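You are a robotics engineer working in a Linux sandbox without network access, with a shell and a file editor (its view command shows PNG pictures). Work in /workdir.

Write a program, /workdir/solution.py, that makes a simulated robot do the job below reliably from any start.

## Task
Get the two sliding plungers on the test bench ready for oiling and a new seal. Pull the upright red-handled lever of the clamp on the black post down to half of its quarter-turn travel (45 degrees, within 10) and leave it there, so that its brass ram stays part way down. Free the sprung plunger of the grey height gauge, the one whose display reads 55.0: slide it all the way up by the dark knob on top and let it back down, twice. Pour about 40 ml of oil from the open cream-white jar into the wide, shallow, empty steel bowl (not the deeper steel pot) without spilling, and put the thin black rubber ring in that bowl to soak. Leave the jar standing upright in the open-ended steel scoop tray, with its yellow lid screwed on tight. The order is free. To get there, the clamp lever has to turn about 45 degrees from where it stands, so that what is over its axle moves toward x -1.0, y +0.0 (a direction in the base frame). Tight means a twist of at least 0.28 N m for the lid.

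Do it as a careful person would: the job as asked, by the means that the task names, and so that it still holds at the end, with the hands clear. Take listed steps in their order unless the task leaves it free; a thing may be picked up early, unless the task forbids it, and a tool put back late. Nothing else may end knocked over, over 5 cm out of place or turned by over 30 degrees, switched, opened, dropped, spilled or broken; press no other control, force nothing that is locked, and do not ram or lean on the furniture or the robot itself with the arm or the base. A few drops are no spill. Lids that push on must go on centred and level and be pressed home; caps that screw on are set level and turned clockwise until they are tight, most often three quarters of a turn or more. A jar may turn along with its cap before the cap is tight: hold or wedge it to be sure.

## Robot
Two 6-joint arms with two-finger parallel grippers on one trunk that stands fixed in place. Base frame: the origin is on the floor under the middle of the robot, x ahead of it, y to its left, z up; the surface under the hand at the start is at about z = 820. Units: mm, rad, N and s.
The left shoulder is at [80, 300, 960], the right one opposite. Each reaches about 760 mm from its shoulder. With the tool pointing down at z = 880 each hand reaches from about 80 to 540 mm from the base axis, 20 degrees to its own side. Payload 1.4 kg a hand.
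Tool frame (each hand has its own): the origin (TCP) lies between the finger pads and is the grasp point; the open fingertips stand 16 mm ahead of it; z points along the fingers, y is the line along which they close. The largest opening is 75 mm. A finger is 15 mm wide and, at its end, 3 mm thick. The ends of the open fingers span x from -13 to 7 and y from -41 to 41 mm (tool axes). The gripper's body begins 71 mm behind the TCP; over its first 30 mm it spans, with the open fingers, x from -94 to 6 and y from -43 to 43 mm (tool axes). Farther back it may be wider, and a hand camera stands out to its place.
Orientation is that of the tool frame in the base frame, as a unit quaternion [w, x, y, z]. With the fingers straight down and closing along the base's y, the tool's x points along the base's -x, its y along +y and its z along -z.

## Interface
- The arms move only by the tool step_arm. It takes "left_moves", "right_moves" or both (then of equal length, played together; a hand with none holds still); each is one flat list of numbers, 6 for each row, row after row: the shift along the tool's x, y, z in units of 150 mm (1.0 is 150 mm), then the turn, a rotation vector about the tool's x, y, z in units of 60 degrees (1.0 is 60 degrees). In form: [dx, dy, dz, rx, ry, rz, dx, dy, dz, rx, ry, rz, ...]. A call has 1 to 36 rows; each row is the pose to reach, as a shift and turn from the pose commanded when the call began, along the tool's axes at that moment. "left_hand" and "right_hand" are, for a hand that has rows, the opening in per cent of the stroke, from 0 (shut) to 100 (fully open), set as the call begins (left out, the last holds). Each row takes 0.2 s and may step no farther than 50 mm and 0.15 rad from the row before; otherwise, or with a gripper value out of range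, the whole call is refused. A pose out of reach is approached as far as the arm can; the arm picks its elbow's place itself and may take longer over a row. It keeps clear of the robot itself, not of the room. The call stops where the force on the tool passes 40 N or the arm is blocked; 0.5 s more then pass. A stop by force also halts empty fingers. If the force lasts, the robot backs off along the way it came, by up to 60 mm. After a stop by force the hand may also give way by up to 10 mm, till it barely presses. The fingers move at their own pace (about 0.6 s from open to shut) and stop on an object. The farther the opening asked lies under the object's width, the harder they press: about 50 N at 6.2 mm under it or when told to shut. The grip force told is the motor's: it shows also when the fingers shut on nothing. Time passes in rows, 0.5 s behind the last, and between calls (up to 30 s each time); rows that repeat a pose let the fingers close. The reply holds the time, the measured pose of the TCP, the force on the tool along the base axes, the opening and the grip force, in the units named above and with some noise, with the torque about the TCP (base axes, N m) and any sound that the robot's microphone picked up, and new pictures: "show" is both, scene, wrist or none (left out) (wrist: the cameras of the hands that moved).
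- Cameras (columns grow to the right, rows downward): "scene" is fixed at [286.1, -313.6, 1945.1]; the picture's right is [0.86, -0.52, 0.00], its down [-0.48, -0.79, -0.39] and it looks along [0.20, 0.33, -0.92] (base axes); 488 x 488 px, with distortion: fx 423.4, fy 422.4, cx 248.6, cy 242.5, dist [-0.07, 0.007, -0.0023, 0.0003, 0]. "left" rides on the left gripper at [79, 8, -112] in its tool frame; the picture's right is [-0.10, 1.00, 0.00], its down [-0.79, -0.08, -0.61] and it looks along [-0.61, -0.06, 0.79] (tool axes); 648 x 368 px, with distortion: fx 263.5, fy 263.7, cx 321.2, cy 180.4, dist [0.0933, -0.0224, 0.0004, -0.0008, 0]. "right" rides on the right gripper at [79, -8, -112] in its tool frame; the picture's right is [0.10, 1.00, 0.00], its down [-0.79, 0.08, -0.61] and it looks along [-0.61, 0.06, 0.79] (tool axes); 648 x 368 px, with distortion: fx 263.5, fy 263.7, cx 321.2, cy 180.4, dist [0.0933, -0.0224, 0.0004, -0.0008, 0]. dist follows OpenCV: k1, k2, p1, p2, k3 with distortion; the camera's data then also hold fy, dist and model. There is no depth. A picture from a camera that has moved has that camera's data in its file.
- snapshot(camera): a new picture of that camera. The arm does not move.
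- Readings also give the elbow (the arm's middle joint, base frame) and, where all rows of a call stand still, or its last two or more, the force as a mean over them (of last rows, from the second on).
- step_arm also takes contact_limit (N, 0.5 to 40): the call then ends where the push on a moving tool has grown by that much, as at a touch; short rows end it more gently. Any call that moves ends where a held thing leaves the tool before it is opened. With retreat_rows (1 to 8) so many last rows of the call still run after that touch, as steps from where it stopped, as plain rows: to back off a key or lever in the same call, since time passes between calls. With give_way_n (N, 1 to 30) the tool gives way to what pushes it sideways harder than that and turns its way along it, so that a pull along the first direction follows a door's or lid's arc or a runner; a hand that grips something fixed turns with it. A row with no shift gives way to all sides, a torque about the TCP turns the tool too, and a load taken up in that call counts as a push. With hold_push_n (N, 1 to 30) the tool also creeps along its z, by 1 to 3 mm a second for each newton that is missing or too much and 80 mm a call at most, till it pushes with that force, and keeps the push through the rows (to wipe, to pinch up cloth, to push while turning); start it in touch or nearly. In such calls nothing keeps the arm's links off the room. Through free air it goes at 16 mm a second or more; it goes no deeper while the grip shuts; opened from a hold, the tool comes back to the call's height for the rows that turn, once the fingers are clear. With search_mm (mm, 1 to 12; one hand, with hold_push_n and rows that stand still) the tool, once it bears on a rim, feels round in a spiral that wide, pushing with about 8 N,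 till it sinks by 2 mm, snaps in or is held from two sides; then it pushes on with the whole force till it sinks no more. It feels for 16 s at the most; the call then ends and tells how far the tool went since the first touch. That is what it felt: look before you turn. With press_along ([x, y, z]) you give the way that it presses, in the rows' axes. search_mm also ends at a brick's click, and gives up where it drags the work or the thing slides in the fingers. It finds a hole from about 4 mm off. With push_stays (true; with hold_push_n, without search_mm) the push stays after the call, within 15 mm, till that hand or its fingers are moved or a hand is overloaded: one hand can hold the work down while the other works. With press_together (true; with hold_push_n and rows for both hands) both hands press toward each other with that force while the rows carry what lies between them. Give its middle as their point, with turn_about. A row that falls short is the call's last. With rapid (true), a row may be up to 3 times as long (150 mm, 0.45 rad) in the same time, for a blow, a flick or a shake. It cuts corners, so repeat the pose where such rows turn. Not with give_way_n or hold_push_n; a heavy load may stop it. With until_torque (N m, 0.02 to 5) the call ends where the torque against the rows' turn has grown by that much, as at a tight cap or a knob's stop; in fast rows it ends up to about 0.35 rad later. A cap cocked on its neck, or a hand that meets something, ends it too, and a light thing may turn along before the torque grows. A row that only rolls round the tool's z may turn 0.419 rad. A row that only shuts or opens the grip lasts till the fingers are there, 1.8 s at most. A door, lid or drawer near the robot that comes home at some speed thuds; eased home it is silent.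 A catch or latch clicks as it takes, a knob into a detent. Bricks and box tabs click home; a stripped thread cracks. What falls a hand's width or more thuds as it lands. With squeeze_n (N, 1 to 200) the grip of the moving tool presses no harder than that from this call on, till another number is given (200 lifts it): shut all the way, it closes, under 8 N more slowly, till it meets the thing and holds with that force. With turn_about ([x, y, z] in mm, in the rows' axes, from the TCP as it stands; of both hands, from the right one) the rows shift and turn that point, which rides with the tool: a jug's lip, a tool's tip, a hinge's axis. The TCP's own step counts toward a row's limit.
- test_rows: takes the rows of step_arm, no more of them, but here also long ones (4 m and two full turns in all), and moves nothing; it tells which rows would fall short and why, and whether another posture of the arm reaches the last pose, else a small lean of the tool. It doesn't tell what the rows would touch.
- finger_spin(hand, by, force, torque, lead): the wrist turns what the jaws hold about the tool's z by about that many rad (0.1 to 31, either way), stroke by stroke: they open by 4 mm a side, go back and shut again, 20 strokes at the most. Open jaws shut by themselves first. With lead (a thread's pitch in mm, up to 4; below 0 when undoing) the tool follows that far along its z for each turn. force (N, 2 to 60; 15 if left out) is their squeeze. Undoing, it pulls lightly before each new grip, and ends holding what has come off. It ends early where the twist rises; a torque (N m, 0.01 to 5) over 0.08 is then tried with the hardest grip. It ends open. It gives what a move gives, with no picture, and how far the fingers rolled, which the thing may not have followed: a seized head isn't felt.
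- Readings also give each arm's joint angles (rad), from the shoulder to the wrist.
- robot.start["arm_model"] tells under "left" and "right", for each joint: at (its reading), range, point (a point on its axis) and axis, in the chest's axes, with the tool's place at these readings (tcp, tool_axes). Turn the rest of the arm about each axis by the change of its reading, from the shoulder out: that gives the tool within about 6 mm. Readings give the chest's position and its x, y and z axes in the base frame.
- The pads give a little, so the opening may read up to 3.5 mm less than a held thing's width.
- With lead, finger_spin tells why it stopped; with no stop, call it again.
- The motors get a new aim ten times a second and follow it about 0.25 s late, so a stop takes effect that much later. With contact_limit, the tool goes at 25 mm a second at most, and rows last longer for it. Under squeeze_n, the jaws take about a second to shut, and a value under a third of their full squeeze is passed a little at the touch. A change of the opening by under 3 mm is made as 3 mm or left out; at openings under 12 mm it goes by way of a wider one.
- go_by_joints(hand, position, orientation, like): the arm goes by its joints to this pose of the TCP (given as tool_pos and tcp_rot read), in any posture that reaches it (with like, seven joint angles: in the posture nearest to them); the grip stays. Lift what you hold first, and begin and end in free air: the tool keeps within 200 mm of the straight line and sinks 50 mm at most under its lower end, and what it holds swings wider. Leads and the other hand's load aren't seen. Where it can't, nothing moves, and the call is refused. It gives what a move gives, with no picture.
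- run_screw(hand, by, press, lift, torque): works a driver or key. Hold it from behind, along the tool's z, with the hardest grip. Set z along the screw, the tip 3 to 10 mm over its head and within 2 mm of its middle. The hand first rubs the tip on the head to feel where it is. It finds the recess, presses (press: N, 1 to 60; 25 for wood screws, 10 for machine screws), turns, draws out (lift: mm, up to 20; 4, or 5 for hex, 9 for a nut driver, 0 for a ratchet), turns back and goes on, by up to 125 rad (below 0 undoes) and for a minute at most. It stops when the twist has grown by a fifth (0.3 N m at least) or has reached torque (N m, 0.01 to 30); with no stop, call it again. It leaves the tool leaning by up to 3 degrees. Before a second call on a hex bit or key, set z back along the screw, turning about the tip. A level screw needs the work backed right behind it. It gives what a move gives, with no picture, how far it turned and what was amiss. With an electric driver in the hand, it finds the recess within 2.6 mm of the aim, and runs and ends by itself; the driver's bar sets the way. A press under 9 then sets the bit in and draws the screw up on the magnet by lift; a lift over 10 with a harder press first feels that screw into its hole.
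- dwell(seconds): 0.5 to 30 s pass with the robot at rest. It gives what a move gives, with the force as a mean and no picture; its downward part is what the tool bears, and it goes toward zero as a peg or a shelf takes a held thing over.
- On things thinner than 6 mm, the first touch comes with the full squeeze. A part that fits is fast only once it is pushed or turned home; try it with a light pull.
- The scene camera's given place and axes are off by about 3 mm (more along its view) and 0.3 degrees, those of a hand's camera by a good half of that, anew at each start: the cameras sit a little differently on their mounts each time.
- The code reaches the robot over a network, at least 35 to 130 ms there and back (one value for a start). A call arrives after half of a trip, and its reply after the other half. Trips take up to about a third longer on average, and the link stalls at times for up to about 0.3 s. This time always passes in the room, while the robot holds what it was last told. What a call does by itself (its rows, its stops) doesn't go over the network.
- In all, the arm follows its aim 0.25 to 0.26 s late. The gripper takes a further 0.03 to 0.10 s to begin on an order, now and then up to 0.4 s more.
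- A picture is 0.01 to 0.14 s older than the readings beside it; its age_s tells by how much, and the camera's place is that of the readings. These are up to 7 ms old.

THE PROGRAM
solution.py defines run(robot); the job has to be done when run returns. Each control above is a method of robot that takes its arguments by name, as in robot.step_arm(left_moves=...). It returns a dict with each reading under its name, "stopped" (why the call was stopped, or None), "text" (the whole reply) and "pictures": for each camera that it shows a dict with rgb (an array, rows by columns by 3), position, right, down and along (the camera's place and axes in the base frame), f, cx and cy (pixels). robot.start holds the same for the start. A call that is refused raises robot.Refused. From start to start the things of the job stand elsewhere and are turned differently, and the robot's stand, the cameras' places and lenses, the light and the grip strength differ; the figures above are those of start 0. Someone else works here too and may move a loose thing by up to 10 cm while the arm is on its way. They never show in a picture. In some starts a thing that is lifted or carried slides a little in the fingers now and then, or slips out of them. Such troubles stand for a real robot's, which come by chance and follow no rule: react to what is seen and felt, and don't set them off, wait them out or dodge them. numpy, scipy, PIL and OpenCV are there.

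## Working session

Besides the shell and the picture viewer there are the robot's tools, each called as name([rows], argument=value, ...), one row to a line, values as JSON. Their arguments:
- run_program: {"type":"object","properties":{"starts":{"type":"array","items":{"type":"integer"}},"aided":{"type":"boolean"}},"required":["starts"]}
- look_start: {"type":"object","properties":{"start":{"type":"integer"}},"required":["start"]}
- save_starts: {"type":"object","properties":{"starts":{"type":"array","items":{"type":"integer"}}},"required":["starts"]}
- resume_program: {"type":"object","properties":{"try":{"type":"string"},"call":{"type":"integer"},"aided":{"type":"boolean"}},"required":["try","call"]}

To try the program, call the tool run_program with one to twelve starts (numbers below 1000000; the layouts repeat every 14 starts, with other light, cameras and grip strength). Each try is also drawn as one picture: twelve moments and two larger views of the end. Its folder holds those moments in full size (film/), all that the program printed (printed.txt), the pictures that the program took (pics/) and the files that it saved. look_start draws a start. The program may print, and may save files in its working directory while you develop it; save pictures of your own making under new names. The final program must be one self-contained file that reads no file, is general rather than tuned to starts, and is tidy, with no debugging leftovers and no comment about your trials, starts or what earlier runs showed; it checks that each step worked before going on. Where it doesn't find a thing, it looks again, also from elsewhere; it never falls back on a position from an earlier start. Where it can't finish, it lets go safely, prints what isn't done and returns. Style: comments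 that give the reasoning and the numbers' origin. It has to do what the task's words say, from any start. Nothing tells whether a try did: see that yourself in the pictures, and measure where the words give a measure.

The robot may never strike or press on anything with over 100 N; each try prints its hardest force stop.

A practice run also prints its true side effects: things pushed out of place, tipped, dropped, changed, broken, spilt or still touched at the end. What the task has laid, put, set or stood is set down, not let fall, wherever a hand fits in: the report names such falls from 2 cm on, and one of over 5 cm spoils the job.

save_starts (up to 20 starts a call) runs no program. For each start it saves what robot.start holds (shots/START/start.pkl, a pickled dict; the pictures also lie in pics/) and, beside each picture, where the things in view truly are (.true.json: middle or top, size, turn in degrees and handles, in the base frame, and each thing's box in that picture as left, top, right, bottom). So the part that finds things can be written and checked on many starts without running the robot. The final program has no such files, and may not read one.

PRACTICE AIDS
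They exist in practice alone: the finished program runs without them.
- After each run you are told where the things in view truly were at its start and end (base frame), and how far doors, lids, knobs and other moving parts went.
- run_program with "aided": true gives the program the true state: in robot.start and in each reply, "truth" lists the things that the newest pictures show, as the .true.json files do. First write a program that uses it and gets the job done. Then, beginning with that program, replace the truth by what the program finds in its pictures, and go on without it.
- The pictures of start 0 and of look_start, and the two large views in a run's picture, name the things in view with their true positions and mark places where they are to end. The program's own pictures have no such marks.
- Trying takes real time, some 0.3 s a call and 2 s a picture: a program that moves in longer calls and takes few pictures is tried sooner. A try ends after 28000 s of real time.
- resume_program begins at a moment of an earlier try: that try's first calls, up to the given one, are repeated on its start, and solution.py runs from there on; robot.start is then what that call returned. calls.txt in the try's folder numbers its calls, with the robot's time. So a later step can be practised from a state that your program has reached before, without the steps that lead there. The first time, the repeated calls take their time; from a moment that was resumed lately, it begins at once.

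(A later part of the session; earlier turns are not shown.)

run_program(starts=[82,83,84,85,86,87,88,89,90,91,92,93])

```text
start 82: the program ran to its end; ended at 430 s after 285 calls; force stops 0; side effects: none; picture: runs/030_start82/film.png
truly, at the start (base frame, mm): clamp lever middle [688.0, -258.0, 1068.0], turned to 0.0 degrees (shut 0.0, open 90.0); gauge lifting knob middle [670.0, 60.0, 1030.0], slid to -0.0 (shut 0.0, open 40.0); rubber o-ring middle [385.0, -212.0, 822.0], turned -37.0 degrees; weigh bowl top [503.0, -203.0, 824.0], turned 20.0 degrees; assembly oil jar middle [453.0, -46.0, 864.0], turned 92.0 degrees; weighing bowl middle [503.0, -203.0, 848.0], turned 20.0 degrees; steel scoop tray top [353.0, 206.0, 822.0], turned 151.0 degrees; steel scoop tray middle [372.0, 190.0, 855.0], turned 151.0 degrees; capped sample valve middle [628.0, 336.0, 862.0], turned -180.0 degrees; capped sample valve middle [628.0, 384.0, 862.0], turned -180.0 degrees; capped sample valve middle [628.0, 432.0, 862.0], turned -180.0 degrees; water pot middle [650.0, -380.0, 865.0], turned 180.0 degrees; tally button middle [650.0, 192.0, 880.0], slid to -0.0 (shut 0.0, open 4.0); lid middle [390.0, 30.0, 827.0], turned -180.0 degrees; sample valve middle [672.0, 288.0, 862.0], turned -180.0 degrees; sample valve middle [672.0, 336.0, 862.0], turned -180.0 degrees
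truly, at the end (base frame, mm): clamp lever middle [645.0, -258.0, 1052.0], turned to 41.5 degrees (shut 0.0, open 90.0); gauge lifting knob middle [670.0, 60.0, 1030.0], slid to -0.0 (shut 0.0, open 40.0); weigh bowl top [503.0, -203.0, 824.0], turned 20.0 degrees; assembly oil jar middle [352.0, 203.0, 866.0], turned -51.0 degrees; weighing bowl middle [503.0, -203.0, 848.0], turned 20.0 degrees; lid middle [352.0, 203.0, 906.0], turned 170.0 degrees; steel scoop tray middle [372.0, 190.0, 855.0], turned 151.0 degrees; capped sample valve middle [628.0, 432.0, 862.0], turned -180.0 degrees; capped sample valve middle [628.0, 384.0, 862.0], turned -180.0 degrees; capped sample valve middle [628.0, 336.0, 862.0], turned -180.0 degrees; sponge middle [630.0, -495.0, 836.0]; water pot middle [650.0, -380.0, 865.0], turned 180.0 degrees; pass tray middle [625.0, 550.0, 840.0], turned -180.0 degrees
truly, parts that move: clamp lever turns from 0 (shut) to 90 (open) degrees: 0 at the start, 0 to 41.5 on the way, 41.5 at the end; gauge lifting knob slides from 0 (shut) to 40 (open) mm: -0 at the start, -0 to 40 on the way, -0 at the end; tally button slides from 0 (shut) to 4 (open) mm: -0 at the start, -0 to -0 on the way, -0 at the end; clamp ram slides from 0 (shut) to 33 (open) mm: 0 at the start, 0 to 15.2 on the way, 15.2 at the end; tally zero button slides from 0 (shut) to 4 (open) mm: -0 at the start, -0 to -0 on the way, -0 at the end; sprung seal head slides from 0 (shut) to 5 (open) mm: -0 at the start, -0 to -0 on the way, -0 at the end; bench cupboard door turns from 0 (shut) to 110 (open) degrees: 0 at the start, 0 to 0 on the way, 0 at the end; test button slides from 0 (shut) to 4 (open) mm: -0 at the start, -0 to -0 on the way, -0 at the end
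poured 37 ml of 119
the lever stands at 44 degrees
all done

start 83: the program ran to its end; ended at 497 s after 319 calls; force stops 0; side effects: none; picture: runs/030_start83/film.png
truly, at the start (base frame, mm): clamp lever middle [688.0, -258.0, 1068.0], turned to 0.0 degrees (shut 0.0, open 90.0); gauge lifting knob middle [670.0, 60.0, 1030.0], slid to -0.0 (shut 0.0, open 40.0); rubber o-ring middle [487.0, -155.0, 822.0], turned -163.0 degrees; weigh bowl top [365.0, -199.0, 824.0], turned 49.0 degrees; assembly oil jar middle [503.0, -18.0, 864.0], turned 69.0 degrees; weighing bowl middle [365.0, -199.0, 848.0], turned 49.0 degrees; steel scoop tray top [484.0, 190.0, 822.0], turned 12.0 degrees; steel scoop tray middle [459.0, 190.0, 855.0], turned 12.0 degrees; capped sample valve middle [628.0, 336.0, 862.0], turned -180.0 degrees; dust cap middle [628.0, 384.0, 889.0], turned -180.0 degrees; capped sample valve middle [628.0, 384.0, 862.0], turned -180.0 degrees; water pot middle [650.0, -380.0, 865.0], turned 180.0 degrees; dust cap middle [628.0, 432.0, 889.0], turned -180.0 degrees; capped sample valve middle [628.0, 432.0, 862.0], turned -180.0 degrees; tally button middle [650.0, 192.0, 880.0], slid to -0.0 (shut 0.0, open 4.0); lid middle [390.0, 30.0, 827.0], turned -180.0 degrees
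truly, at the end (base frame, mm): clamp lever middle [645.0, -258.0, 1052.0], turned to 41.4 degrees (shut 0.0, open 90.0); gauge lifting knob middle [670.0, 60.0, 1030.0], slid to -0.0 (shut 0.0, open 40.0); weigh bowl top [365.0, -199.0, 824.0], turned 49.0 degrees; assembly oil jar middle [483.0, 194.0, 866.0], turned -99.0 degrees; weighing bowl middle [365.0, -199.0, 848.0], turned 49.0 degrees; lid middle [483.0, 194.0, 906.0], turned 146.0 degrees; steel scoop tray middle [459.0, 190.0, 855.0], turned 12.0 degrees; dust cap middle [628.0, 432.0, 889.0], turned -180.0 degrees; dust cap middle [628.0, 384.0, 889.0], turned -180.0 degrees; capped sample valve middle [628.0, 432.0, 862.0], turned -180.0 degrees; capped sample valve middle [628.0, 384.0, 862.0], turned -180.0 degrees; capped sample valve middle [628.0, 336.0, 862.0], turned -180.0 degrees; sponge middle [630.0, -495.0, 836.0]; water pot middle [650.0, -380.0, 865.0], turned 180.0 degrees; pass tray middle [625.0, 550.0, 840.0], turned -180.0 degrees
truly, parts that move: clamp lever turns from 0 (shut) to 90 (open) degrees: 0 at the start, 0 to 41.4 on the way, 41.4 at the end; gauge lifting knob slides from 0 (shut) to 40 (open) mm: -0 at the start, -0 to 40 on the way, -0 at the end; tally button slides from 0 (shut) to 4 (open) mm: -0 at the start, -0 to -0 on the way, -0 at the end; clamp ram slides from 0 (shut) to 33 (open) mm: 0 at the start, 0 to 15.2 on the way, 15.2 at the end; tally zero button slides from 0 (shut) to 4 (open) mm: -0 at the start, -0 to -0 on the way, -0 at the end; sprung seal head slides from 0 (shut) to 5 (open) mm: -0 at the start, -0 to -0 on the way, -0 at the end; test button slides from 0 (shut) to 4 (open) mm: -0 at the start, -0 to -0 on the way, -0 at the end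; tester power switch turns from 0 (shut) to 60 (open) degrees: 0 at the start, 0 to 0 on the way, 0 at the end
poured 42 ml of 105
the lever stands at 42 degrees
all done

start 84: the program ran to its end; ended at 474 s after 323 calls; force stops 0; side effects: none; picture: runs/030_start84/film.png
truly, at the start (base frame, mm): clamp lever middle [638.0, -258.0, 1068.0], turned to 0.0 degrees (shut 0.0, open 90.0); gauge lifting knob middle [620.0, 60.0, 1030.0], slid to -0.0 (shut 0.0, open 40.0); rubber o-ring middle [303.0, -173.0, 822.0], turned -88.0 degrees; weigh bowl top [396.0, -167.0, 824.0], turned -7.0 degrees; assembly oil jar middle [459.0, 8.0, 864.0], turned -26.0 degrees; weighing bowl middle [396.0, -167.0, 848.0], turned -7.0 degrees; steel scoop tray top [399.0, 233.0, 822.0], turned 70.0 degrees; steel scoop tray middle [386.0, 212.0, 855.0], turned 70.0 degrees; water pot middle [600.0, -380.0, 865.0], turned 180.0 degrees; dust cap middle [578.0, 432.0, 889.0], turned -180.0 degrees; capped sample valve middle [578.0, 432.0, 862.0], turned -180.0 degrees; sample valve middle [622.0, 288.0, 862.0], turned -180.0 degrees; tally button middle [600.0, 192.0, 880.0], slid to -0.0 (shut 0.0, open 4.0); sample valve middle [622.0, 336.0, 862.0], turned -180.0 degrees; sample valve middle [622.0, 384.0, 862.0], turned -180.0 degrees; tally zero button middle [600.0, 165.0, 880.0], slid to -0.0 (shut 0.0, open 4.0)
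truly, at the end (base frame, mm): clamp lever middle [592.0, -258.0, 1049.0], turned to 45.0 degrees (shut 0.0, open 90.0); gauge lifting knob middle [620.0, 60.0, 1030.0], slid to -0.0 (shut 0.0, open 40.0); weigh bowl top [396.0, -167.0, 824.0], turned -7.0 degrees; assembly oil jar middle [394.0, 233.0, 866.0], turned 169.0 degrees; weighing bowl middle [396.0, -167.0, 848.0], turned -7.0 degrees; lid middle [394.0, 233.0, 906.0], turned 169.0 degrees; steel scoop tray middle [386.0, 212.0, 855.0], turned 70.0 degrees; dust cap middle [578.0, 432.0, 889.0], turned -180.0 degrees; capped sample valve middle [578.0, 432.0, 862.0], turned -180.0 degrees; capped sample valve middle [578.0, 384.0, 862.0], turned -180.0 degrees; capped sample valve middle [578.0, 336.0, 862.0], turned -180.0 degrees; sponge middle [580.0, -495.0, 836.0]; water pot middle [600.0, -380.0, 865.0], turned 180.0 degrees; pass tray middle [575.0, 550.0, 840.0], turned -180.0 degrees; passed valve middle [582.0, 529.0, 831.0], turned -91.0 degrees; sample valve middle [622.0, 432.0, 862.0], turned -180.0 degrees
truly, parts that move: clamp lever turns from 0 (shut) to 90 (open) degrees: 0 at the start, 0 to 45 on the way, 45 at the end; gauge lifting knob slides from 0 (shut) to 40 (open) mm: -0 at the start, -0 to 40 on the way, -0 at the end; tally button slides from 0 (shut) to 4 (open) mm: -0 at the start, -0 to -0 on the way, -0 at the end; tally zero button slides from 0 (shut) to 4 (open) mm: -0 at the start, -0 to -0 on the way, -0 at the end; clamp ram slides from 0 (shut) to 33 (open) mm: 0 at the start, 0 to 16.5 on the way, 16.5 at the end; sprung seal head slides from 0 (shut) to 5 (open) mm: -0 at the start, -0 to -0 on the way, -0 at the end; tester power switch turns from 0 (shut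) to 60 (open) degrees: 0 at the start, 0 to 0 on the way, 0 at the end; test button slides from 0 (shut) to 4 (open) mm: -0 at the start, -0 to -0 on the way, -0 at the end
poured 39 ml of 119
the lever stands at 47 degrees
all done

start 85: the program ran to its end; ended at 427 s after 285 calls; force stops 0; side effects: none; picture: runs/030_start85/film.png
truly, at the start (base frame, mm): clamp lever middle [688.0, -208.0, 1068.0], turned to 0.0 degrees (shut 0.0, open 90.0); gauge lifting knob middle [670.0, 110.0, 1030.0], slid to -0.0 (shut 0.0, open 40.0); rubber o-ring middle [321.0, -14.0, 822.0], turned -121.0 degrees; weigh bowl top [421.0, -158.0, 824.0], turned -96.0 degrees; assembly oil jar middle [431.0, -16.0, 864.0], turned -23.0 degrees; weighing bowl middle [421.0, -158.0, 848.0], turned -96.0 degrees; steel scoop tray top [431.0, 359.0, 822.0], turned 106.0 degrees; steel scoop tray middle [433.0, 334.0, 855.0], turned 106.0 degrees; lid middle [390.0, 80.0, 827.0], turned -180.0 degrees; dust cap middle [628.0, 386.0, 889.0], turned -180.0 degrees; capped sample valve middle [628.0, 386.0, 862.0], turned -180.0 degrees; water pot middle [650.0, -330.0, 865.0], turned 180.0 degrees; tally button middle [650.0, 242.0, 880.0], slid to -0.0 (shut 0.0, open 4.0); tally zero button middle [650.0, 215.0, 880.0], slid to -0.0 (shut 0.0, open 4.0); dust cap middle [628.0, 434.0, 889.0], turned -180.0 degrees; capped sample valve middle [628.0, 434.0, 862.0], turned -180.0 degrees
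truly, at the end (base frame, mm): clamp lever middle [646.0, -208.0, 1052.0], turned to 40.8 degrees (shut 0.0, open 90.0); gauge lifting knob middle [670.0, 110.0, 1030.0], slid to -0.0 (shut 0.0, open 40.0); weigh bowl top [421.0, -158.0, 824.0], turned -96.0 degrees; assembly oil jar middle [430.0, 358.0, 866.0], turned -148.0 degrees; weighing bowl middle [421.0, -158.0, 848.0], turned -96.0 degrees; lid middle [430.0, 358.0, 906.0], turned 178.0 degrees; steel scoop tray middle [433.0, 334.0, 855.0], turned 106.0 degrees; dust cap middle [628.0, 434.0, 889.0], turned -180.0 degrees; dust cap middle [628.0, 386.0, 889.0], turned -180.0 degrees; dust cap middle [628.0, 482.0, 889.0], turned -180.0 degrees; capped sample valve middle [628.0, 434.0, 862.0], turned -180.0 degrees; capped sample valve middle [628.0, 386.0, 862.0], turned -180.0 degrees; sponge middle [630.0, -445.0, 836.0]; capped sample valve middle [628.0, 482.0, 862.0], turned -180.0 degrees; water pot middle [650.0, -330.0, 865.0], turned 180.0 degrees
truly, parts that move: clamp lever turns from 0 (shut) to 90 (open) degrees: 0 at the start, 0 to 40.8 on the way, 40.8 at the end; gauge lifting knob slides from 0 (shut) to 40 (open) mm: -0 at the start, -0 to 40 on the way, -0 at the end; tally button slides from 0 (shut) to 4 (open) mm: -0 at the start, -0 to -0 on the way, -0 at the end; tally zero button slides from 0 (shut) to 4 (open) mm: -0 at the start, -0 to -0 on the way, -0 at the end; clamp ram slides from 0 (shut) to 33 (open) mm: 0 at the start, 0 to 15 on the way, 15 at the end; sprung seal head slides from 0 (shut) to 5 (open) mm: -0 at the start, -0 to -0 on the way, -0 at the end; tester power switch turns from 0 (shut) to 60 (open) degrees: 0 at the start, 0 to 0 on the way, 0 at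 the end; test button slides from 0 (shut) to 4 (open) mm: -0 at the start, -0 to -0 on the way, -0 at the end
poured 42 ml of 100
the lever stands at 42 degrees
all done

start 86: the program ran to its end; ended at 478 s after 327 calls; force stops 0; side effects: none; picture: runs/030_start86/film.png
truly, at the start (base frame, mm): clamp lever middle [688.0, -258.0, 1068.0], turned to 0.0 degrees (shut 0.0, open 90.0); gauge lifting knob middle [670.0, 60.0, 1030.0], slid to -0.0 (shut 0.0, open 40.0); rubber o-ring middle [288.0, -158.0, 822.0], turned 100.0 degrees; weigh bowl top [425.0, -175.0, 824.0], turned 166.0 degrees; assembly oil jar middle [503.0, -40.0, 864.0], turned 101.0 degrees; weighing bowl middle [425.0, -175.0, 848.0], turned 166.0 degrees; steel scoop tray top [454.0, 217.0, 822.0], turned 73.0 degrees; steel scoop tray middle [442.0, 195.0, 855.0], turned 73.0 degrees; water pot middle [650.0, -380.0, 865.0], turned 180.0 degrees; lid middle [390.0, 30.0, 827.0], turned -180.0 degrees; clamp ram middle [660.0, -230.0, 982.0], slid to 0.0 (shut 0.0, open 33.0); marker cap middle [623.0, -110.0, 830.0], turned -10.0 degrees; sponge middle [630.0, -495.0, 836.0]; capped sample valve middle [628.0, 336.0, 862.0], turned -180.0 degrees; capped sample valve middle [628.0, 384.0, 862.0], turned -180.0 degrees; capped sample valve middle [628.0, 432.0, 862.0], turned -180.0 degrees
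truly, at the end (base frame, mm): clamp lever middle [641.0, -258.0, 1048.0], turned to 46.3 degrees (shut 0.0, open 90.0); gauge lifting knob middle [670.0, 60.0, 1030.0], slid to -0.0 (shut 0.0, open 40.0); weigh bowl top [425.0, -175.0, 824.0], turned 165.0 degrees; assembly oil jar middle [456.0, 216.0, 866.0], turned -32.0 degrees; weighing bowl middle [425.0, -175.0, 848.0], turned 165.0 degrees; lid middle [456.0, 216.0, 906.0], turned 177.0 degrees; steel scoop tray middle [442.0, 195.0, 855.0], turned 74.0 degrees; capped sample valve middle [628.0, 432.0, 862.0], turned -180.0 degrees; capped sample valve middle [628.0, 384.0, 862.0], turned -180.0 degrees; capped sample valve middle [628.0, 336.0, 862.0], turned -180.0 degrees; sponge middle [630.0, -495.0, 836.0]; water pot middle [650.0, -380.0, 865.0], turned 180.0 degrees; pass tray middle [625.0, 550.0, 840.0], turned -180.0 degrees; passed valve middle [632.0, 529.0, 831.0], turned -91.0 degrees
truly, parts that move: clamp lever turns from 0 (shut) to 90 (open) degrees: 0 at the start, 0 to 46.3 on the way, 46.3 at the end; gauge lifting knob slides from 0 (shut) to 40 (open) mm: -0 at the start, -0 to 40 on the way, -0 at the end; clamp ram slides from 0 (shut) to 33 (open) mm: 0 at the start, 0 to 17 on the way, 17 at the end; tally button slides from 0 (shut) to 4 (open) mm: -0 at the start, -0 to -0 on the way, -0 at the end; tally zero button slides from 0 (shut) to 4 (open) mm: -0 at the start, -0 to -0 on the way, -0 at the end; sprung seal head slides from 0 (shut) to 5 (open) mm: -0 at the start, -0 to -0 on the way, -0 at the end; test button slides from 0 (shut) to 4 (open) mm: -0 at the start, -0 to -0 on the way, -0 at the end; tester power switch turns from 0 (shut) to 60 (open) degrees: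 0 at the start, 0 to 0 on the way, 0 at the end
poured 41 ml of 119
the lever stands at 48 degrees
all done

start 87: the program ran to its end; ended at 430 s after 292 calls; force stops 0; side effects: none; picture: runs/030_start87/film.png
truly, at the start (base frame, mm): clamp lever middle [688.0, -208.0, 1068.0], turned to 0.0 degrees (shut 0.0, open 90.0); gauge lifting knob middle [670.0, 110.0, 1030.0], slid to -0.0 (shut 0.0, open 40.0); rubber o-ring middle [436.0, -69.0, 822.0], turned -89.0 degrees; weigh bowl top [493.0, -239.0, 824.0], turned -8.0 degrees; assembly oil jar middle [513.0, 56.0, 864.0], turned 69.0 degrees; weighing bowl middle [493.0, -239.0, 848.0], turned -8.0 degrees; steel scoop tray top [438.0, 261.0, 822.0], turned 26.0 degrees; steel scoop tray middle [414.0, 255.0, 855.0], turned 26.0 degrees; lid middle [390.0, 80.0, 827.0], turned -180.0 degrees; dust cap middle [628.0, 386.0, 889.0], turned -180.0 degrees; capped sample valve middle [628.0, 386.0, 862.0], turned -180.0 degrees; water pot middle [650.0, -330.0, 865.0], turned 180.0 degrees; tally button middle [650.0, 242.0, 880.0], slid to -0.0 (shut 0.0, open 4.0); dust cap middle [628.0, 434.0, 889.0], turned -180.0 degrees; capped sample valve middle [628.0, 434.0, 862.0], turned -180.0 degrees; tally zero button middle [650.0, 215.0, 880.0], slid to -0.0 (shut 0.0, open 4.0)
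truly, at the end (base frame, mm): clamp lever middle [641.0, -208.0, 1048.0], turned to 46.6 degrees (shut 0.0, open 90.0); gauge lifting knob middle [670.0, 110.0, 1030.0], slid to -0.0 (shut 0.0, open 40.0); weigh bowl top [493.0, -239.0, 824.0], turned -8.0 degrees; assembly oil jar middle [437.0, 264.0, 866.0], turned -107.0 degrees; weighing bowl middle [493.0, -239.0, 848.0], turned -8.0 degrees; lid middle [437.0, 264.0, 906.0], turned 163.0 degrees; steel scoop tray middle [414.0, 255.0, 855.0], turned 26.0 degrees; dust cap middle [628.0, 434.0, 889.0], turned -180.0 degrees; dust cap middle [628.0, 386.0, 889.0], turned -180.0 degrees; dust cap middle [628.0, 482.0, 889.0], turned -180.0 degrees; capped sample valve middle [628.0, 434.0, 862.0], turned -180.0 degrees; capped sample valve middle [628.0, 386.0, 862.0], turned -180.0 degrees; capped sample valve middle [628.0, 482.0, 862.0], turned -180.0 degrees; sponge middle [630.0, -445.0, 836.0]; water pot middle [650.0, -330.0, 865.0], turned 180.0 degrees
truly, parts that move: clamp lever turns from 0 (shut) to 90 (open) degrees: 0 at the start, 0 to 46.6 on the way, 46.6 at the end; gauge lifting knob slides from 0 (shut) to 40 (open) mm: -0 at the start, -0 to 40 on the way, -0 at the end; tally button slides from 0 (shut) to 4 (open) mm: -0 at the start, -0 to -0 on the way, -0 at the end; tally zero button slides from 0 (shut) to 4 (open) mm: -0 at the start, -0 to -0 on the way, -0 at the end; clamp ram slides from 0 (shut) to 33 (open) mm: 0 at the start, 0 to 17.1 on the way, 17.1 at the end; sprung seal head slides from 0 (shut) to 5 (open) mm: -0 at the start, -0 to -0 on the way, -0 at the end; test button slides from 0 (shut) to 4 (open) mm: -0 at the start, -0 to -0 on the way, -0 at the end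; tester power switch turns from 0 (shut) to 60 (open) degrees: 0 at the start, 0 to 0 on the way, 0 at the end
trouble: the jar has slid in the fingers
poured 40 ml of 120
the lever stands at 48 degrees
all done

start 88: the program ran to its end; ended at 480 s after 322 calls; force stops 0; side effects: none; picture: runs/030_start88/film.png
truly, at the start (base frame, mm): clamp lever middle [688.0, -208.0, 1068.0], turned to 0.0 degrees (shut 0.0, open 90.0); gauge lifting knob middle [670.0, 110.0, 1030.0], slid to -0.0 (shut 0.0, open 40.0); rubber o-ring middle [381.0, -86.0, 822.0], turned -162.0 degrees; weigh bowl top [502.0, -93.0, 824.0], turned 143.0 degrees; assembly oil jar middle [502.0, 113.0, 864.0], turned 91.0 degrees; weighing bowl middle [502.0, -93.0, 848.0], turned 143.0 degrees; steel scoop tray top [381.0, 271.0, 822.0], turned -90.0 degrees; steel scoop tray middle [386.0, 295.0, 855.0], turned -90.0 degrees; lid middle [390.0, 80.0, 827.0], turned -180.0 degrees; capped sample valve middle [628.0, 386.0, 862.0], turned -180.0 degrees; water pot middle [650.0, -330.0, 865.0], turned 180.0 degrees; tally button middle [650.0, 242.0, 880.0], slid to -0.0 (shut 0.0, open 4.0); capped sample valve middle [628.0, 434.0, 862.0], turned -180.0 degrees; sponge middle [630.0, -445.0, 836.0]; sample valve middle [672.0, 338.0, 862.0], turned -180.0 degrees; sample valve middle [672.0, 386.0, 862.0], turned -180.0 degrees
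truly, at the end (base frame, mm): clamp lever middle [645.0, -208.0, 1051.0], turned to 41.9 degrees (shut 0.0, open 90.0); gauge lifting knob middle [670.0, 110.0, 1030.0], slid to -0.0 (shut 0.0, open 40.0); weigh bowl top [502.0, -93.0, 824.0], turned 143.0 degrees; assembly oil jar middle [385.0, 274.0, 866.0], turned -82.0 degrees; weighing bowl middle [502.0, -93.0, 848.0], turned 143.0 degrees; lid middle [385.0, 274.0, 906.0], turned 165.0 degrees; steel scoop tray middle [386.0, 295.0, 855.0], turned -90.0 degrees; capped sample valve middle [628.0, 434.0, 862.0], turned -180.0 degrees; capped sample valve middle [628.0, 386.0, 862.0], turned -180.0 degrees; capped sample valve middle [628.0, 482.0, 862.0], turned -180.0 degrees; sponge middle [630.0, -445.0, 836.0]; water pot middle [650.0, -330.0, 865.0], turned 180.0 degrees
truly, parts that move: clamp lever turns from 0 (shut) to 90 (open) degrees: 0 at the start, 0 to 41.9 on the way, 41.9 at the end; gauge lifting knob slides from 0 (shut) to 40 (open) mm: -0 at the start, -0 to 40 on the way, -0 at the end; tally button slides from 0 (shut) to 4 (open) mm: -0 at the start, -0 to -0 on the way, -0 at the end; clamp ram slides from 0 (shut) to 33 (open) mm: 0 at the start, 0 to 15.4 on the way, 15.4 at the end; tally zero button slides from 0 (shut) to 4 (open) mm: -0 at the start, -0 to -0 on the way, -0 at the end; sprung seal head slides from 0 (shut) to 5 (open) mm: -0 at the start, -0 to -0 on the way, -0 at the end; test button slides from 0 (shut) to 4 (open) mm: -0 at the start, -0 to -0 on the way, -0 at the end; tester power switch turns from 0 (shut) to 60 (open) degrees: 0 at the start, 0 to 0 on the way, 0 at the end
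poured 37 ml of 115
the lever stands at 42 degrees
all done

start 89: the program ran to its end; ended at 509 s after 333 calls; force stops 0; side effects: none; picture: runs/030_start89/film.png
truly, at the start (base frame, mm): clamp lever middle [688.0, -258.0, 1068.0], turned to 0.0 degrees (shut 0.0, open 90.0); gauge lifting knob middle [670.0, 60.0, 1030.0], slid to -0.0 (shut 0.0, open 40.0); rubber o-ring middle [331.0, -148.0, 822.0], turned -34.0 degrees; weigh bowl top [512.0, -209.0, 824.0], turned 14.0 degrees; assembly oil jar middle [485.0, -18.0, 864.0], turned -29.0 degrees; weighing bowl middle [512.0, -209.0, 848.0], turned 14.0 degrees; steel scoop tray top [389.0, 240.0, 822.0], turned -64.0 degrees; steel scoop tray middle [383.0, 264.0, 855.0], turned -64.0 degrees; capped sample valve middle [628.0, 336.0, 862.0], turned -180.0 degrees; capped sample valve middle [628.0, 384.0, 862.0], turned -180.0 degrees; dust cap middle [628.0, 432.0, 889.0], turned -180.0 degrees; capped sample valve middle [628.0, 432.0, 862.0], turned -180.0 degrees; water pot middle [650.0, -380.0, 865.0], turned 180.0 degrees; tally button middle [650.0, 192.0, 880.0], slid to -0.0 (shut 0.0, open 4.0); sample valve middle [672.0, 288.0, 862.0], turned -180.0 degrees; sample valve middle [672.0, 336.0, 862.0], turned -180.0 degrees
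truly, at the end (base frame, mm): clamp lever middle [640.0, -258.0, 1047.0], turned to 47.3 degrees (shut 0.0, open 90.0); gauge lifting knob middle [670.0, 60.0, 1030.0], slid to -0.0 (shut 0.0, open 40.0); weigh bowl top [512.0, -209.0, 824.0], turned 14.0 degrees; assembly oil jar middle [388.0, 245.0, 866.0], turned -174.0 degrees; weighing bowl middle [512.0, -209.0, 848.0], turned 14.0 degrees; lid middle [388.0, 245.0, 906.0], turned 179.0 degrees; steel scoop tray middle [383.0, 264.0, 855.0], turned -64.0 degrees; capped sample valve middle [628.0, 432.0, 862.0], turned -180.0 degrees; capped sample valve middle [628.0, 384.0, 862.0], turned -180.0 degrees; capped sample valve middle [628.0, 336.0, 862.0], turned -180.0 degrees; sponge middle [630.0, -495.0, 836.0]; water pot middle [650.0, -380.0, 865.0], turned 180.0 degrees; pass tray middle [625.0, 550.0, 840.0], turned -180.0 degrees; passed valve middle [632.0, 529.0, 831.0], turned -91.0 degrees
truly, parts that move: clamp lever turns from 0 (shut) to 90 (open) degrees: 0 at the start, 0 to 47.3 on the way, 47.3 at the end; gauge lifting knob slides from 0 (shut) to 40 (open) mm: -0 at the start, -0 to 40 on the way, -0 at the end; tally button slides from 0 (shut) to 4 (open) mm: -0 at the start, -0 to -0 on the way, -0 at the end; clamp ram slides from 0 (shut) to 33 (open) mm: 0 at the start, 0 to 17.4 on the way, 17.4 at the end; tally zero button slides from 0 (shut) to 4 (open) mm: -0 at the start, -0 to -0 on the way, -0 at the end; sprung seal head slides from 0 (shut) to 5 (open) mm: -0 at the start, -0 to -0 on the way, -0 at the end; test button slides from 0 (shut) to 4 (open) mm: -0 at the start, -0 to -0 on the way, -0 at the end; tester power switch turns from 0 (shut) to 60 (open) degrees: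 0 at the start, 0 to 0 on the way, 0 at the end
poured 37 ml of 97
the lever stands at 48 degrees
all done

start 90: the program ran to its end; ended at 436 s after 286 calls; force stops 0; side effects: none; picture: runs/030_start90/film.png
truly, at the start (base frame, mm): clamp lever middle [688.0, -258.0, 1068.0], turned to 0.0 degrees (shut 0.0, open 90.0); gauge lifting knob middle [670.0, 60.0, 1030.0], slid to -0.0 (shut 0.0, open 40.0); rubber o-ring middle [380.0, -113.0, 822.0], turned -170.0 degrees; weigh bowl top [397.0, -240.0, 824.0], turned -153.0 degrees; assembly oil jar middle [463.0, -60.0, 864.0], turned 4.0 degrees; weighing bowl middle [397.0, -240.0, 848.0], turned -153.0 degrees; steel scoop tray top [436.0, 248.0, 822.0], turned 53.0 degrees; steel scoop tray middle [417.0, 232.0, 855.0], turned 53.0 degrees; dust cap middle [628.0, 336.0, 889.0], turned -180.0 degrees; capped sample valve middle [628.0, 336.0, 862.0], turned -180.0 degrees; dust cap middle [628.0, 384.0, 889.0], turned -180.0 degrees; capped sample valve middle [628.0, 384.0, 862.0], turned -180.0 degrees; dust cap middle [628.0, 432.0, 889.0], turned -180.0 degrees; capped sample valve middle [628.0, 432.0, 862.0], turned -180.0 degrees; water pot middle [650.0, -380.0, 865.0], turned 180.0 degrees; tally button middle [650.0, 192.0, 880.0], slid to -0.0 (shut 0.0, open 4.0)
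truly, at the end (base frame, mm): clamp lever middle [641.0, -258.0, 1047.0], turned to 46.8 degrees (shut 0.0, open 90.0); gauge lifting knob middle [670.0, 60.0, 1030.0], slid to -0.0 (shut 0.0, open 40.0); rubber o-ring middle [391.0, -242.0, 826.0], turned 116.0 degrees; weigh bowl top [397.0, -239.0, 824.0], turned -153.0 degrees; assembly oil jar middle [436.0, 246.0, 866.0], turned -118.0 degrees; weighing bowl middle [397.0, -239.0, 848.0], turned -153.0 degrees; lid middle [436.0, 246.0, 906.0], turned -179.0 degrees; steel scoop tray middle [417.0, 232.0, 855.0], turned 53.0 degrees; dust cap middle [628.0, 432.0, 889.0], turned -180.0 degrees; dust cap middle [628.0, 384.0, 889.0], turned -180.0 degrees; dust cap middle [628.0, 336.0, 889.0], turned -180.0 degrees; capped sample valve middle [628.0, 432.0, 862.0], turned -180.0 degrees; capped sample valve middle [628.0, 384.0, 862.0], turned -180.0 degrees; capped sample valve middle [628.0, 336.0, 862.0], turned -180.0 degrees; sponge middle [630.0, -495.0, 836.0]; water pot middle [650.0, -380.0, 865.0], turned 180.0 degrees
truly, parts that move: clamp lever turns from 0 (shut) to 90 (open) degrees: 0 at the start, 0 to 46.8 on the way, 46.8 at the end; gauge lifting knob slides from 0 (shut) to 40 (open) mm: -0 at the start, -0 to 40 on the way, -0 at the end; tally button slides from 0 (shut) to 4 (open) mm: -0 at the start, -0 to -0 on the way, -0 at the end; clamp ram slides from 0 (shut) to 33 (open) mm: 0 at the start, 0 to 17.2 on the way, 17.2 at the end; tally zero button slides from 0 (shut) to 4 (open) mm: -0 at the start, -0 to -0 on the way, -0 at the end; sprung seal head slides from 0 (shut) to 5 (open) mm: -0 at the start, -0 to -0 on the way, -0 at the end; tester power switch turns from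 0 (shut) to 60 (open) degrees: 0 at the start, 0 to 0 on the way, 0 at the end; test button slides from 0 (shut) to 4 (open) mm: -0 at the start, -0 to -0 on the way, -0 at the end
poured 37 ml of 101
the lever stands at 48 degrees
all done

start 91: the program ran to its end; ended at 486 s after 322 calls; force stops 0; side effects: none; picture: runs/030_start91/film.png
truly, at the start (base frame, mm): clamp lever middle [688.0, -208.0, 1068.0], turned to 0.0 degrees (shut 0.0, open 90.0); gauge lifting knob middle [670.0, 110.0, 1030.0], slid to -0.0 (shut 0.0, open 40.0); rubber o-ring middle [304.0, -89.0, 822.0], turned 153.0 degrees; weigh bowl top [462.0, -121.0, 824.0], turned -54.0 degrees; assembly oil jar middle [519.0, 50.0, 864.0], turned -132.0 degrees; weighing bowl middle [462.0, -121.0, 848.0], turned -54.0 degrees; steel scoop tray top [395.0, 268.0, 822.0], turned 76.0 degrees; steel scoop tray middle [384.0, 246.0, 855.0], turned 76.0 degrees; lid middle [390.0, 80.0, 827.0], turned -180.0 degrees; dust cap middle [628.0, 386.0, 889.0], turned -180.0 degrees; capped sample valve middle [628.0, 386.0, 862.0], turned -180.0 degrees; water pot middle [650.0, -330.0, 865.0], turned 180.0 degrees; tally button middle [650.0, 242.0, 880.0], slid to -0.0 (shut 0.0, open 4.0); tally zero button middle [650.0, 215.0, 880.0], slid to -0.0 (shut 0.0, open 4.0); dust cap middle [628.0, 434.0, 889.0], turned -180.0 degrees; capped sample valve middle [628.0, 434.0, 862.0], turned -180.0 degrees
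truly, at the end (base frame, mm): clamp lever middle [640.0, -208.0, 1047.0], turned to 47.8 degrees (shut 0.0, open 90.0); gauge lifting knob middle [670.0, 110.0, 1030.0], slid to -0.0 (shut 0.0, open 40.0); weigh bowl top [462.0, -121.0, 824.0], turned -54.0 degrees; assembly oil jar middle [395.0, 267.0, 866.0], turned 64.0 degrees; weighing bowl middle [462.0, -121.0, 848.0], turned -54.0 degrees; lid middle [395.0, 267.0, 906.0], turned 163.0 degrees; steel scoop tray middle [384.0, 246.0, 855.0], turned 76.0 degrees; dust cap middle [628.0, 434.0, 889.0], turned -180.0 degrees; dust cap middle [628.0, 386.0, 889.0], turned -180.0 degrees; dust cap middle [628.0, 482.0, 889.0], turned -180.0 degrees; capped sample valve middle [628.0, 434.0, 862.0], turned -180.0 degrees; capped sample valve middle [628.0, 386.0, 862.0], turned -180.0 degrees; capped sample valve middle [628.0, 482.0, 862.0], turned -180.0 degrees; sponge middle [630.0, -445.0, 836.0]; water pot middle [650.0, -330.0, 865.0], turned 180.0 degrees
truly, parts that move: clamp lever turns from 0 (shut) to 90 (open) degrees: 0 at the start, 0 to 47.8 on the way, 47.8 at the end; gauge lifting knob slides from 0 (shut) to 40 (open) mm: -0 at the start, -0 to 40 on the way, -0 at the end; tally button slides from 0 (shut) to 4 (open) mm: -0 at the start, -0 to -0 on the way, -0 at the end; tally zero button slides from 0 (shut) to 4 (open) mm: -0 at the start, -0 to -0 on the way, -0 at the end; clamp ram slides from 0 (shut) to 33 (open) mm: 0 at the start, 0 to 17.5 on the way, 17.5 at the end; sprung seal head slides from 0 (shut) to 5 (open) mm: -0 at the start, -0 to -0 on the way, -0 at the end; test button slides from 0 (shut) to 4 (open) mm: -0 at the start, -0 to -0 on the way, -0 at the end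; tester power switch turns from 0 (shut) to 60 (open) degrees: 0 at the start, 0 to 0 on the way, 0 at the end
poured 40 ml of 98
the lever stands at 49 degrees
all done

start 92: the program ran to its end; ended at 435 s after 291 calls; force stops 0; side effects: none; picture: runs/030_start92/film.png
truly, at the start (base frame, mm): clamp lever middle [688.0, -258.0, 1068.0], turned to 0.0 degrees (shut 0.0, open 90.0); gauge lifting knob middle [670.0, 60.0, 1030.0], slid to -0.0 (shut 0.0, open 40.0); rubber o-ring middle [399.0, -202.0, 822.0], turned -176.0 degrees; weigh bowl top [511.0, -170.0, 824.0], turned -107.0 degrees; assembly oil jar middle [482.0, -13.0, 864.0], turned 71.0 degrees; weighing bowl middle [511.0, -170.0, 848.0], turned -107.0 degrees; steel scoop tray top [495.0, 309.0, 822.0], turned 15.0 degrees; steel scoop tray middle [471.0, 308.0, 855.0], turned 15.0 degrees; capped sample valve middle [628.0, 336.0, 862.0], turned -180.0 degrees; dust cap middle [628.0, 384.0, 889.0], turned -180.0 degrees; capped sample valve middle [628.0, 384.0, 862.0], turned -180.0 degrees; water pot middle [650.0, -380.0, 865.0], turned 180.0 degrees; dust cap middle [628.0, 432.0, 889.0], turned -180.0 degrees; capped sample valve middle [628.0, 432.0, 862.0], turned -180.0 degrees; lid middle [390.0, 30.0, 827.0], turned -180.0 degrees; tally button middle [650.0, 192.0, 880.0], slid to -0.0 (shut 0.0, open 4.0)
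truly, at the end (base frame, mm): clamp lever middle [642.0, -258.0, 1049.0], turned to 45.1 degrees (shut 0.0, open 90.0); gauge lifting knob middle [670.0, 60.0, 1030.0], slid to -0.0 (shut 0.0, open 40.0); weigh bowl top [511.0, -170.0, 824.0], turned -107.0 degrees; assembly oil jar middle [496.0, 310.0, 866.0], turned -111.0 degrees; weighing bowl middle [511.0, -170.0, 848.0], turned -107.0 degrees; lid middle [496.0, 310.0, 906.0], turned 131.0 degrees; steel scoop tray middle [471.0, 308.0, 855.0], turned 15.0 degrees; dust cap middle [628.0, 432.0, 889.0], turned -180.0 degrees; dust cap middle [628.0, 384.0, 889.0], turned -180.0 degrees; capped sample valve middle [628.0, 432.0, 862.0], turned -180.0 degrees; capped sample valve middle [628.0, 384.0, 862.0], turned -180.0 degrees; capped sample valve middle [628.0, 336.0, 862.0], turned -180.0 degrees; sponge middle [630.0, -495.0, 836.0]; water pot middle [650.0, -380.0, 865.0], turned 180.0 degrees; pass tray middle [625.0, 550.0, 840.0], turned -180.0 degrees
truly, parts that move: clamp lever turns from 0 (shut) to 90 (open) degrees: 0 at the start, 0 to 45.1 on the way, 45.1 at the end; gauge lifting knob slides from 0 (shut) to 40 (open) mm: -0 at the start, -0 to 40 on the way, -0 at the end; tally button slides from 0 (shut) to 4 (open) mm: -0 at the start, -0 to -0 on the way, -0 at the end; clamp ram slides from 0 (shut) to 33 (open) mm: 0 at the start, 0 to 16.5 on the way, 16.5 at the end; tally zero button slides from 0 (shut) to 4 (open) mm: -0 at the start, -0 to -0 on the way, -0 at the end; sprung seal head slides from 0 (shut) to 5 (open) mm: -0 at the start, -0 to -0 on the way, -0 at the end; test button slides from 0 (shut) to 4 (open) mm: -0 at the start, -0 to -0 on the way, -0 at the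 end; tester power switch turns from 0 (shut) to 60 (open) degrees: 0 at the start, 0 to 0 on the way, 0 at the end
poured 37 ml of 113
the lever stands at 46 degrees
all done

start 93: the program ran to its end; ended at 520 s after 355 calls; force stops 0; side effects: none; picture: runs/030_start93/film.png
truly, at the start (base frame, mm): clamp lever middle [688.0, -258.0, 1068.0], turned to 0.0 degrees (shut 0.0, open 90.0); gauge lifting knob middle [670.0, 60.0, 1030.0], slid to -0.0 (shut 0.0, open 40.0); rubber o-ring middle [300.0, -41.0, 822.0], turned -124.0 degrees; weigh bowl top [419.0, -183.0, 824.0], turned 42.0 degrees; assembly oil jar middle [495.0, 9.0, 864.0], turned 90.0 degrees; weighing bowl middle [419.0, -183.0, 848.0], turned 42.0 degrees; steel scoop tray top [426.0, 193.0, 822.0], turned 95.0 degrees; steel scoop tray middle [423.0, 168.0, 855.0], turned 95.0 degrees; dust cap middle [628.0, 336.0, 889.0], turned -180.0 degrees; capped sample valve middle [628.0, 336.0, 862.0], turned -180.0 degrees; dust cap middle [628.0, 384.0, 889.0], turned -180.0 degrees; capped sample valve middle [628.0, 384.0, 862.0], turned -180.0 degrees; dust cap middle [628.0, 432.0, 889.0], turned -180.0 degrees; capped sample valve middle [628.0, 432.0, 862.0], turned -180.0 degrees; water pot middle [650.0, -380.0, 865.0], turned 180.0 degrees; tally button middle [650.0, 192.0, 880.0], slid to -0.0 (shut 0.0, open 4.0)
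truly, at the end (base frame, mm): clamp lever middle [640.0, -258.0, 1047.0], turned to 47.1 degrees (shut 0.0, open 90.0); gauge lifting knob middle [670.0, 60.0, 1030.0], slid to -0.0 (shut 0.0, open 40.0); weigh bowl top [419.0, -183.0, 824.0], turned 42.0 degrees; assembly oil jar middle [425.0, 191.0, 866.0], turned -58.0 degrees; weighing bowl middle [419.0, -183.0, 848.0], turned 42.0 degrees; lid middle [425.0, 191.0, 906.0], turned 159.0 degrees; steel scoop tray middle [423.0, 168.0, 855.0], turned 95.0 degrees; dust cap middle [628.0, 432.0, 889.0], turned -180.0 degrees; dust cap middle [628.0, 384.0, 889.0], turned -180.0 degrees; dust cap middle [628.0, 336.0, 889.0], turned -180.0 degrees; capped sample valve middle [628.0, 432.0, 862.0], turned -180.0 degrees; capped sample valve middle [628.0, 384.0, 862.0], turned -180.0 degrees; capped sample valve middle [628.0, 336.0, 862.0], turned -180.0 degrees; sponge middle [630.0, -495.0, 836.0]; water pot middle [650.0, -380.0, 865.0], turned 180.0 degrees; pass tray middle [625.0, 550.0, 840.0], turned -180.0 degrees
truly, parts that move: clamp lever turns from 0 (shut) to 90 (open) degrees: 0 at the start, 0 to 47.1 on the way, 47.1 at the end; gauge lifting knob slides from 0 (shut) to 40 (open) mm: -0 at the start, -0 to 40 on the way, -0 at the end; tally button slides from 0 (shut) to 4 (open) mm: -0 at the start, -0 to -0 on the way, -0 at the end; tally zero button slides from 0 (shut) to 4 (open) mm: -0 at the start, -0 to -0 on the way, -0 at the end; clamp ram slides from 0 (shut) to 33 (open) mm: 0 at the start, 0 to 17.3 on the way, 17.3 at the end; sprung seal head slides from 0 (shut) to 5 (open) mm: -0 at the start, -0 to -0 on the way, -0 at the end; tester power switch turns from 0 (shut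) to 60 (open) degrees: 0 at the start, 0 to 0 on the way, 0 at the end; test button slides from 0 (shut) to 4 (open) mm: -0 at the start, -0 to -0 on the way, -0 at the end
poured 44 ml of 116
the lever stands at 48 degrees
all done
```

```bash
cd /workdir; ls runs | tail -20; ls runs/030_start82 runs/030_start82/pics runs/030_start82/film; cmp solution.py dev/bak/final_a.py && echo same; wc -l solution.py
```

```text
028_start78
028_start79
028_start80
029_start68
029_start69
029_start72
029_start77
029_start80
030_start82
030_start83
030_start84
030_start85
030_start86
030_start87
030_start88
030_start89
030_start90
030_start91
030_start92
030_start93
runs/030_start82:
calls.txt
film
film.png
pics
printed.txt
solution.py

runs/030_start82/film:
00_0s.png
01_25s.png
02_46s.png
03_86s.png
04_116s.png
05_132s.png
06_166s.png
07_201s.png
08_248s.png
09_308s.png
10_362s.png
11_430s.png

runs/030_start82/pics:
000_left.json
000_left.png
000_right.json
000_right.png
000_scene.json
000_scene.png
007_left.json
007_left.png
009_left.json
009_left.png
012_left.json
012_left.png
014_left.json
014_left.png
017_left.json
017_left.png
019_left.json
019_left.png
022_left.json
022_left.png
024_left.json
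024_left.png
026_left.json
026_left.png
029_left.json
029_left.png
032_right.json
032_right.png
035_right.json
035_right.png
037_right.json
037_right.png
040_right.json
040_right.png
042_right.json
042_right.png
044_right.json
044_right.png
047_right.json
047_right.png
049_right.json
049_right.png
051_right.json
051_right.png
054_right.json
054_right.png
056_scene.json
056_scene.png
060_right.json
060_right.png
062_right.json
062_right.png
070_right.json
070_right.png
081_right.json
081_right.png
083_scene.json
083_scene.png
086_right.json
086_right.png
088_right.json
088_right.png
091_right.json
091_right.png
096_right.json
096_right.png
098_right.json
098_right.png
100_right.json
100_right.png
107_right.json
107_right.png
112_right.json
112_right.png
114_right.json
114_right.png
116_right.json
116_right.png
121_right.json
121_right.png
123_right.json
123_right.png
125_right.json
125_right.png
128_right.json
128_right.png
130_right.json
130_right.png
132_right.json
132_right.png
133_right.json
133_right.png
135_right.json
135_right.png
142_right.json
142_right.png
144_right.json
144_right.png
146_right.json
146_right.png
148_right.json
148_right.png
150_right.json
150_right.png
153_right.json
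153_right.png
162_right.json
162_right.png
165_right.json
165_right.png
167_right.json
167_right.png
172_scene.json
172_scene.png
175_left.json
175_left.png
177_left.json
177_left.png
179_left.json
179_left.png
184_left.json
184_left.png
186_left.json
186_left.png
188_left.json
188_left.png
189_left.json
189_left.png
199_left.json
199_left.png
201_left.json
201_left.png
203_left.json
203_left.png
206_left.json
206_left.png
208_left.json
208_left.png
210_left.json
210_left.png
213_right.json
213_right.png
215_right.json
215_right.png
248_left.json
248_left.png
250_left.json
250_left.png
252_left.json
252_left.png
253_left.json
253_left.png
261_left.json
261_left.png
266_left.json
266_left.png
268_left.json
268_left.png
270_left.json
270_left.png
284_left.json
284_left.png
298_left.json
298_left.png
304_right.json
304_right.png
306_right.json
306_right.png
308_right.json
308_right.png
318_right.json
318_right.png
320_right.json
320_right.png
same
1753 solution.py
```

View /workdir/runs/030_start82/film.png

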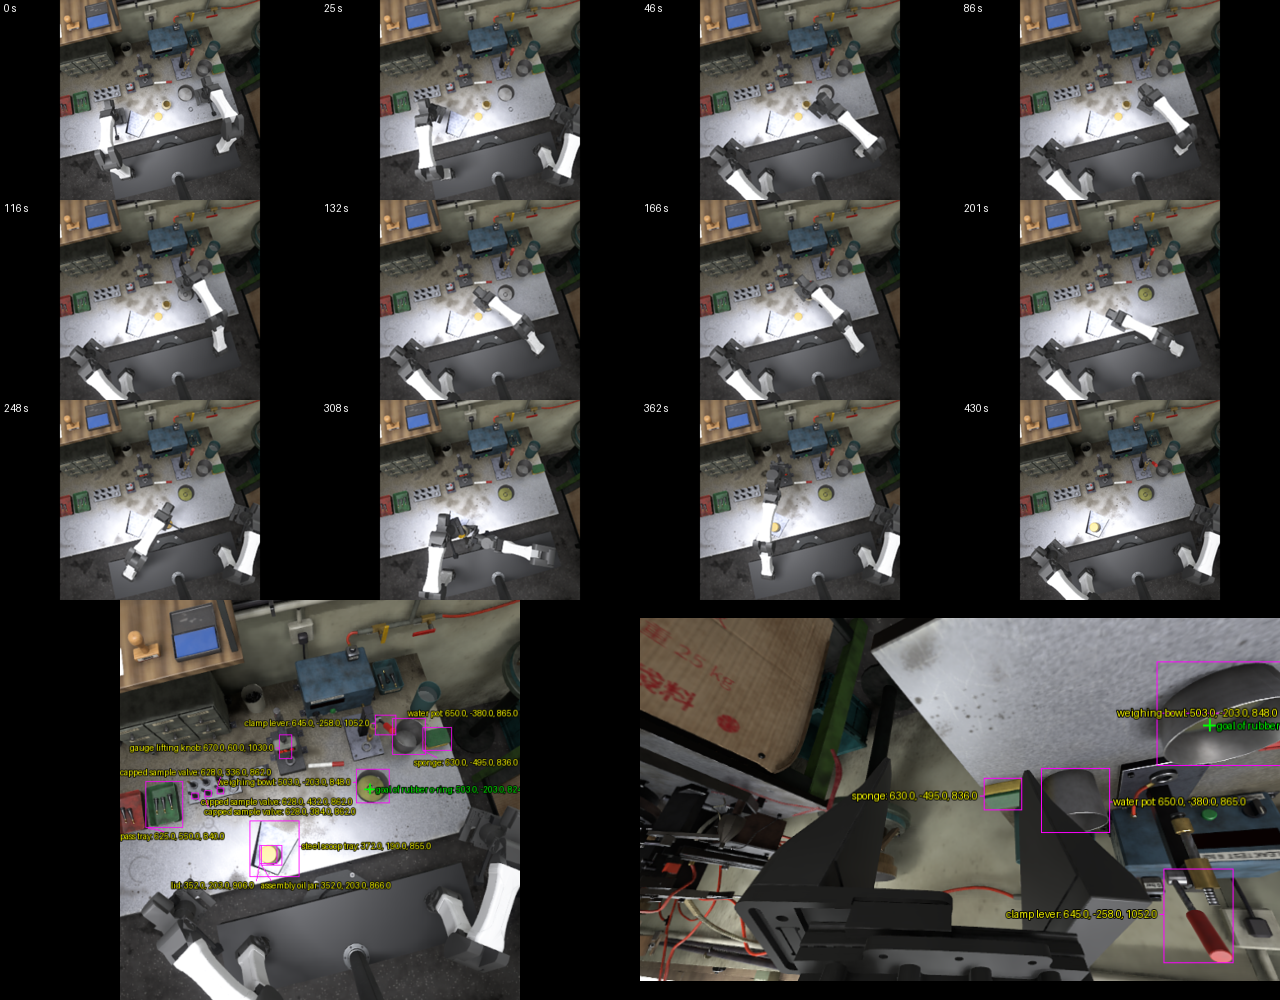

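```bash
cd /workdir; cat runs/030_start82/printed.txt; tail -40 runs/030_start82/calls.txt | cut -c1-200
```

```text
poured 37 ml of 119
the lever stands at 44 degrees
all done
246 363.8 s step_arm
247 365.8 s step_arm
248 368.4 s step_arm
249 370.4 s step_arm
250 372.0 s step_arm
251 372.1 s snapshot
252 373.7 s step_arm
253 375.9 s step_arm
254 378.1 s step_arm
255 379.4 s step_arm
256 380.8 s step_arm
257 382.2 s step_arm
258 383.6 s step_arm
259 385.0 s step_arm
260 387.0 s step_arm
261 389.6 s step_arm
262 391.3 s step_arm
263 392.9 s step_arm
264 393.0 s snapshot
265 395.4 s step_arm
266 399.2 s step_arm
267 402.4 s step_arm
268 403.2 s step_arm
269 403.2 s snapshot
270 404.5 s step_arm
271 404.5 s snapshot
272 405.6 s step_arm
273 405.6 s snapshot
274 406.6 s step_arm
275 408.3 s step_arm
276 412.9 s step_arm
277 416.9 s step_arm
278 418.0 s step_arm
279 419.8 s step_arm
280 422.4 s step_arm
281 424.3 s step_arm
282 424.4 s snapshot
283 426.8 s step_arm
284 426.8 s snapshot
285 430.4 s step_arm
```

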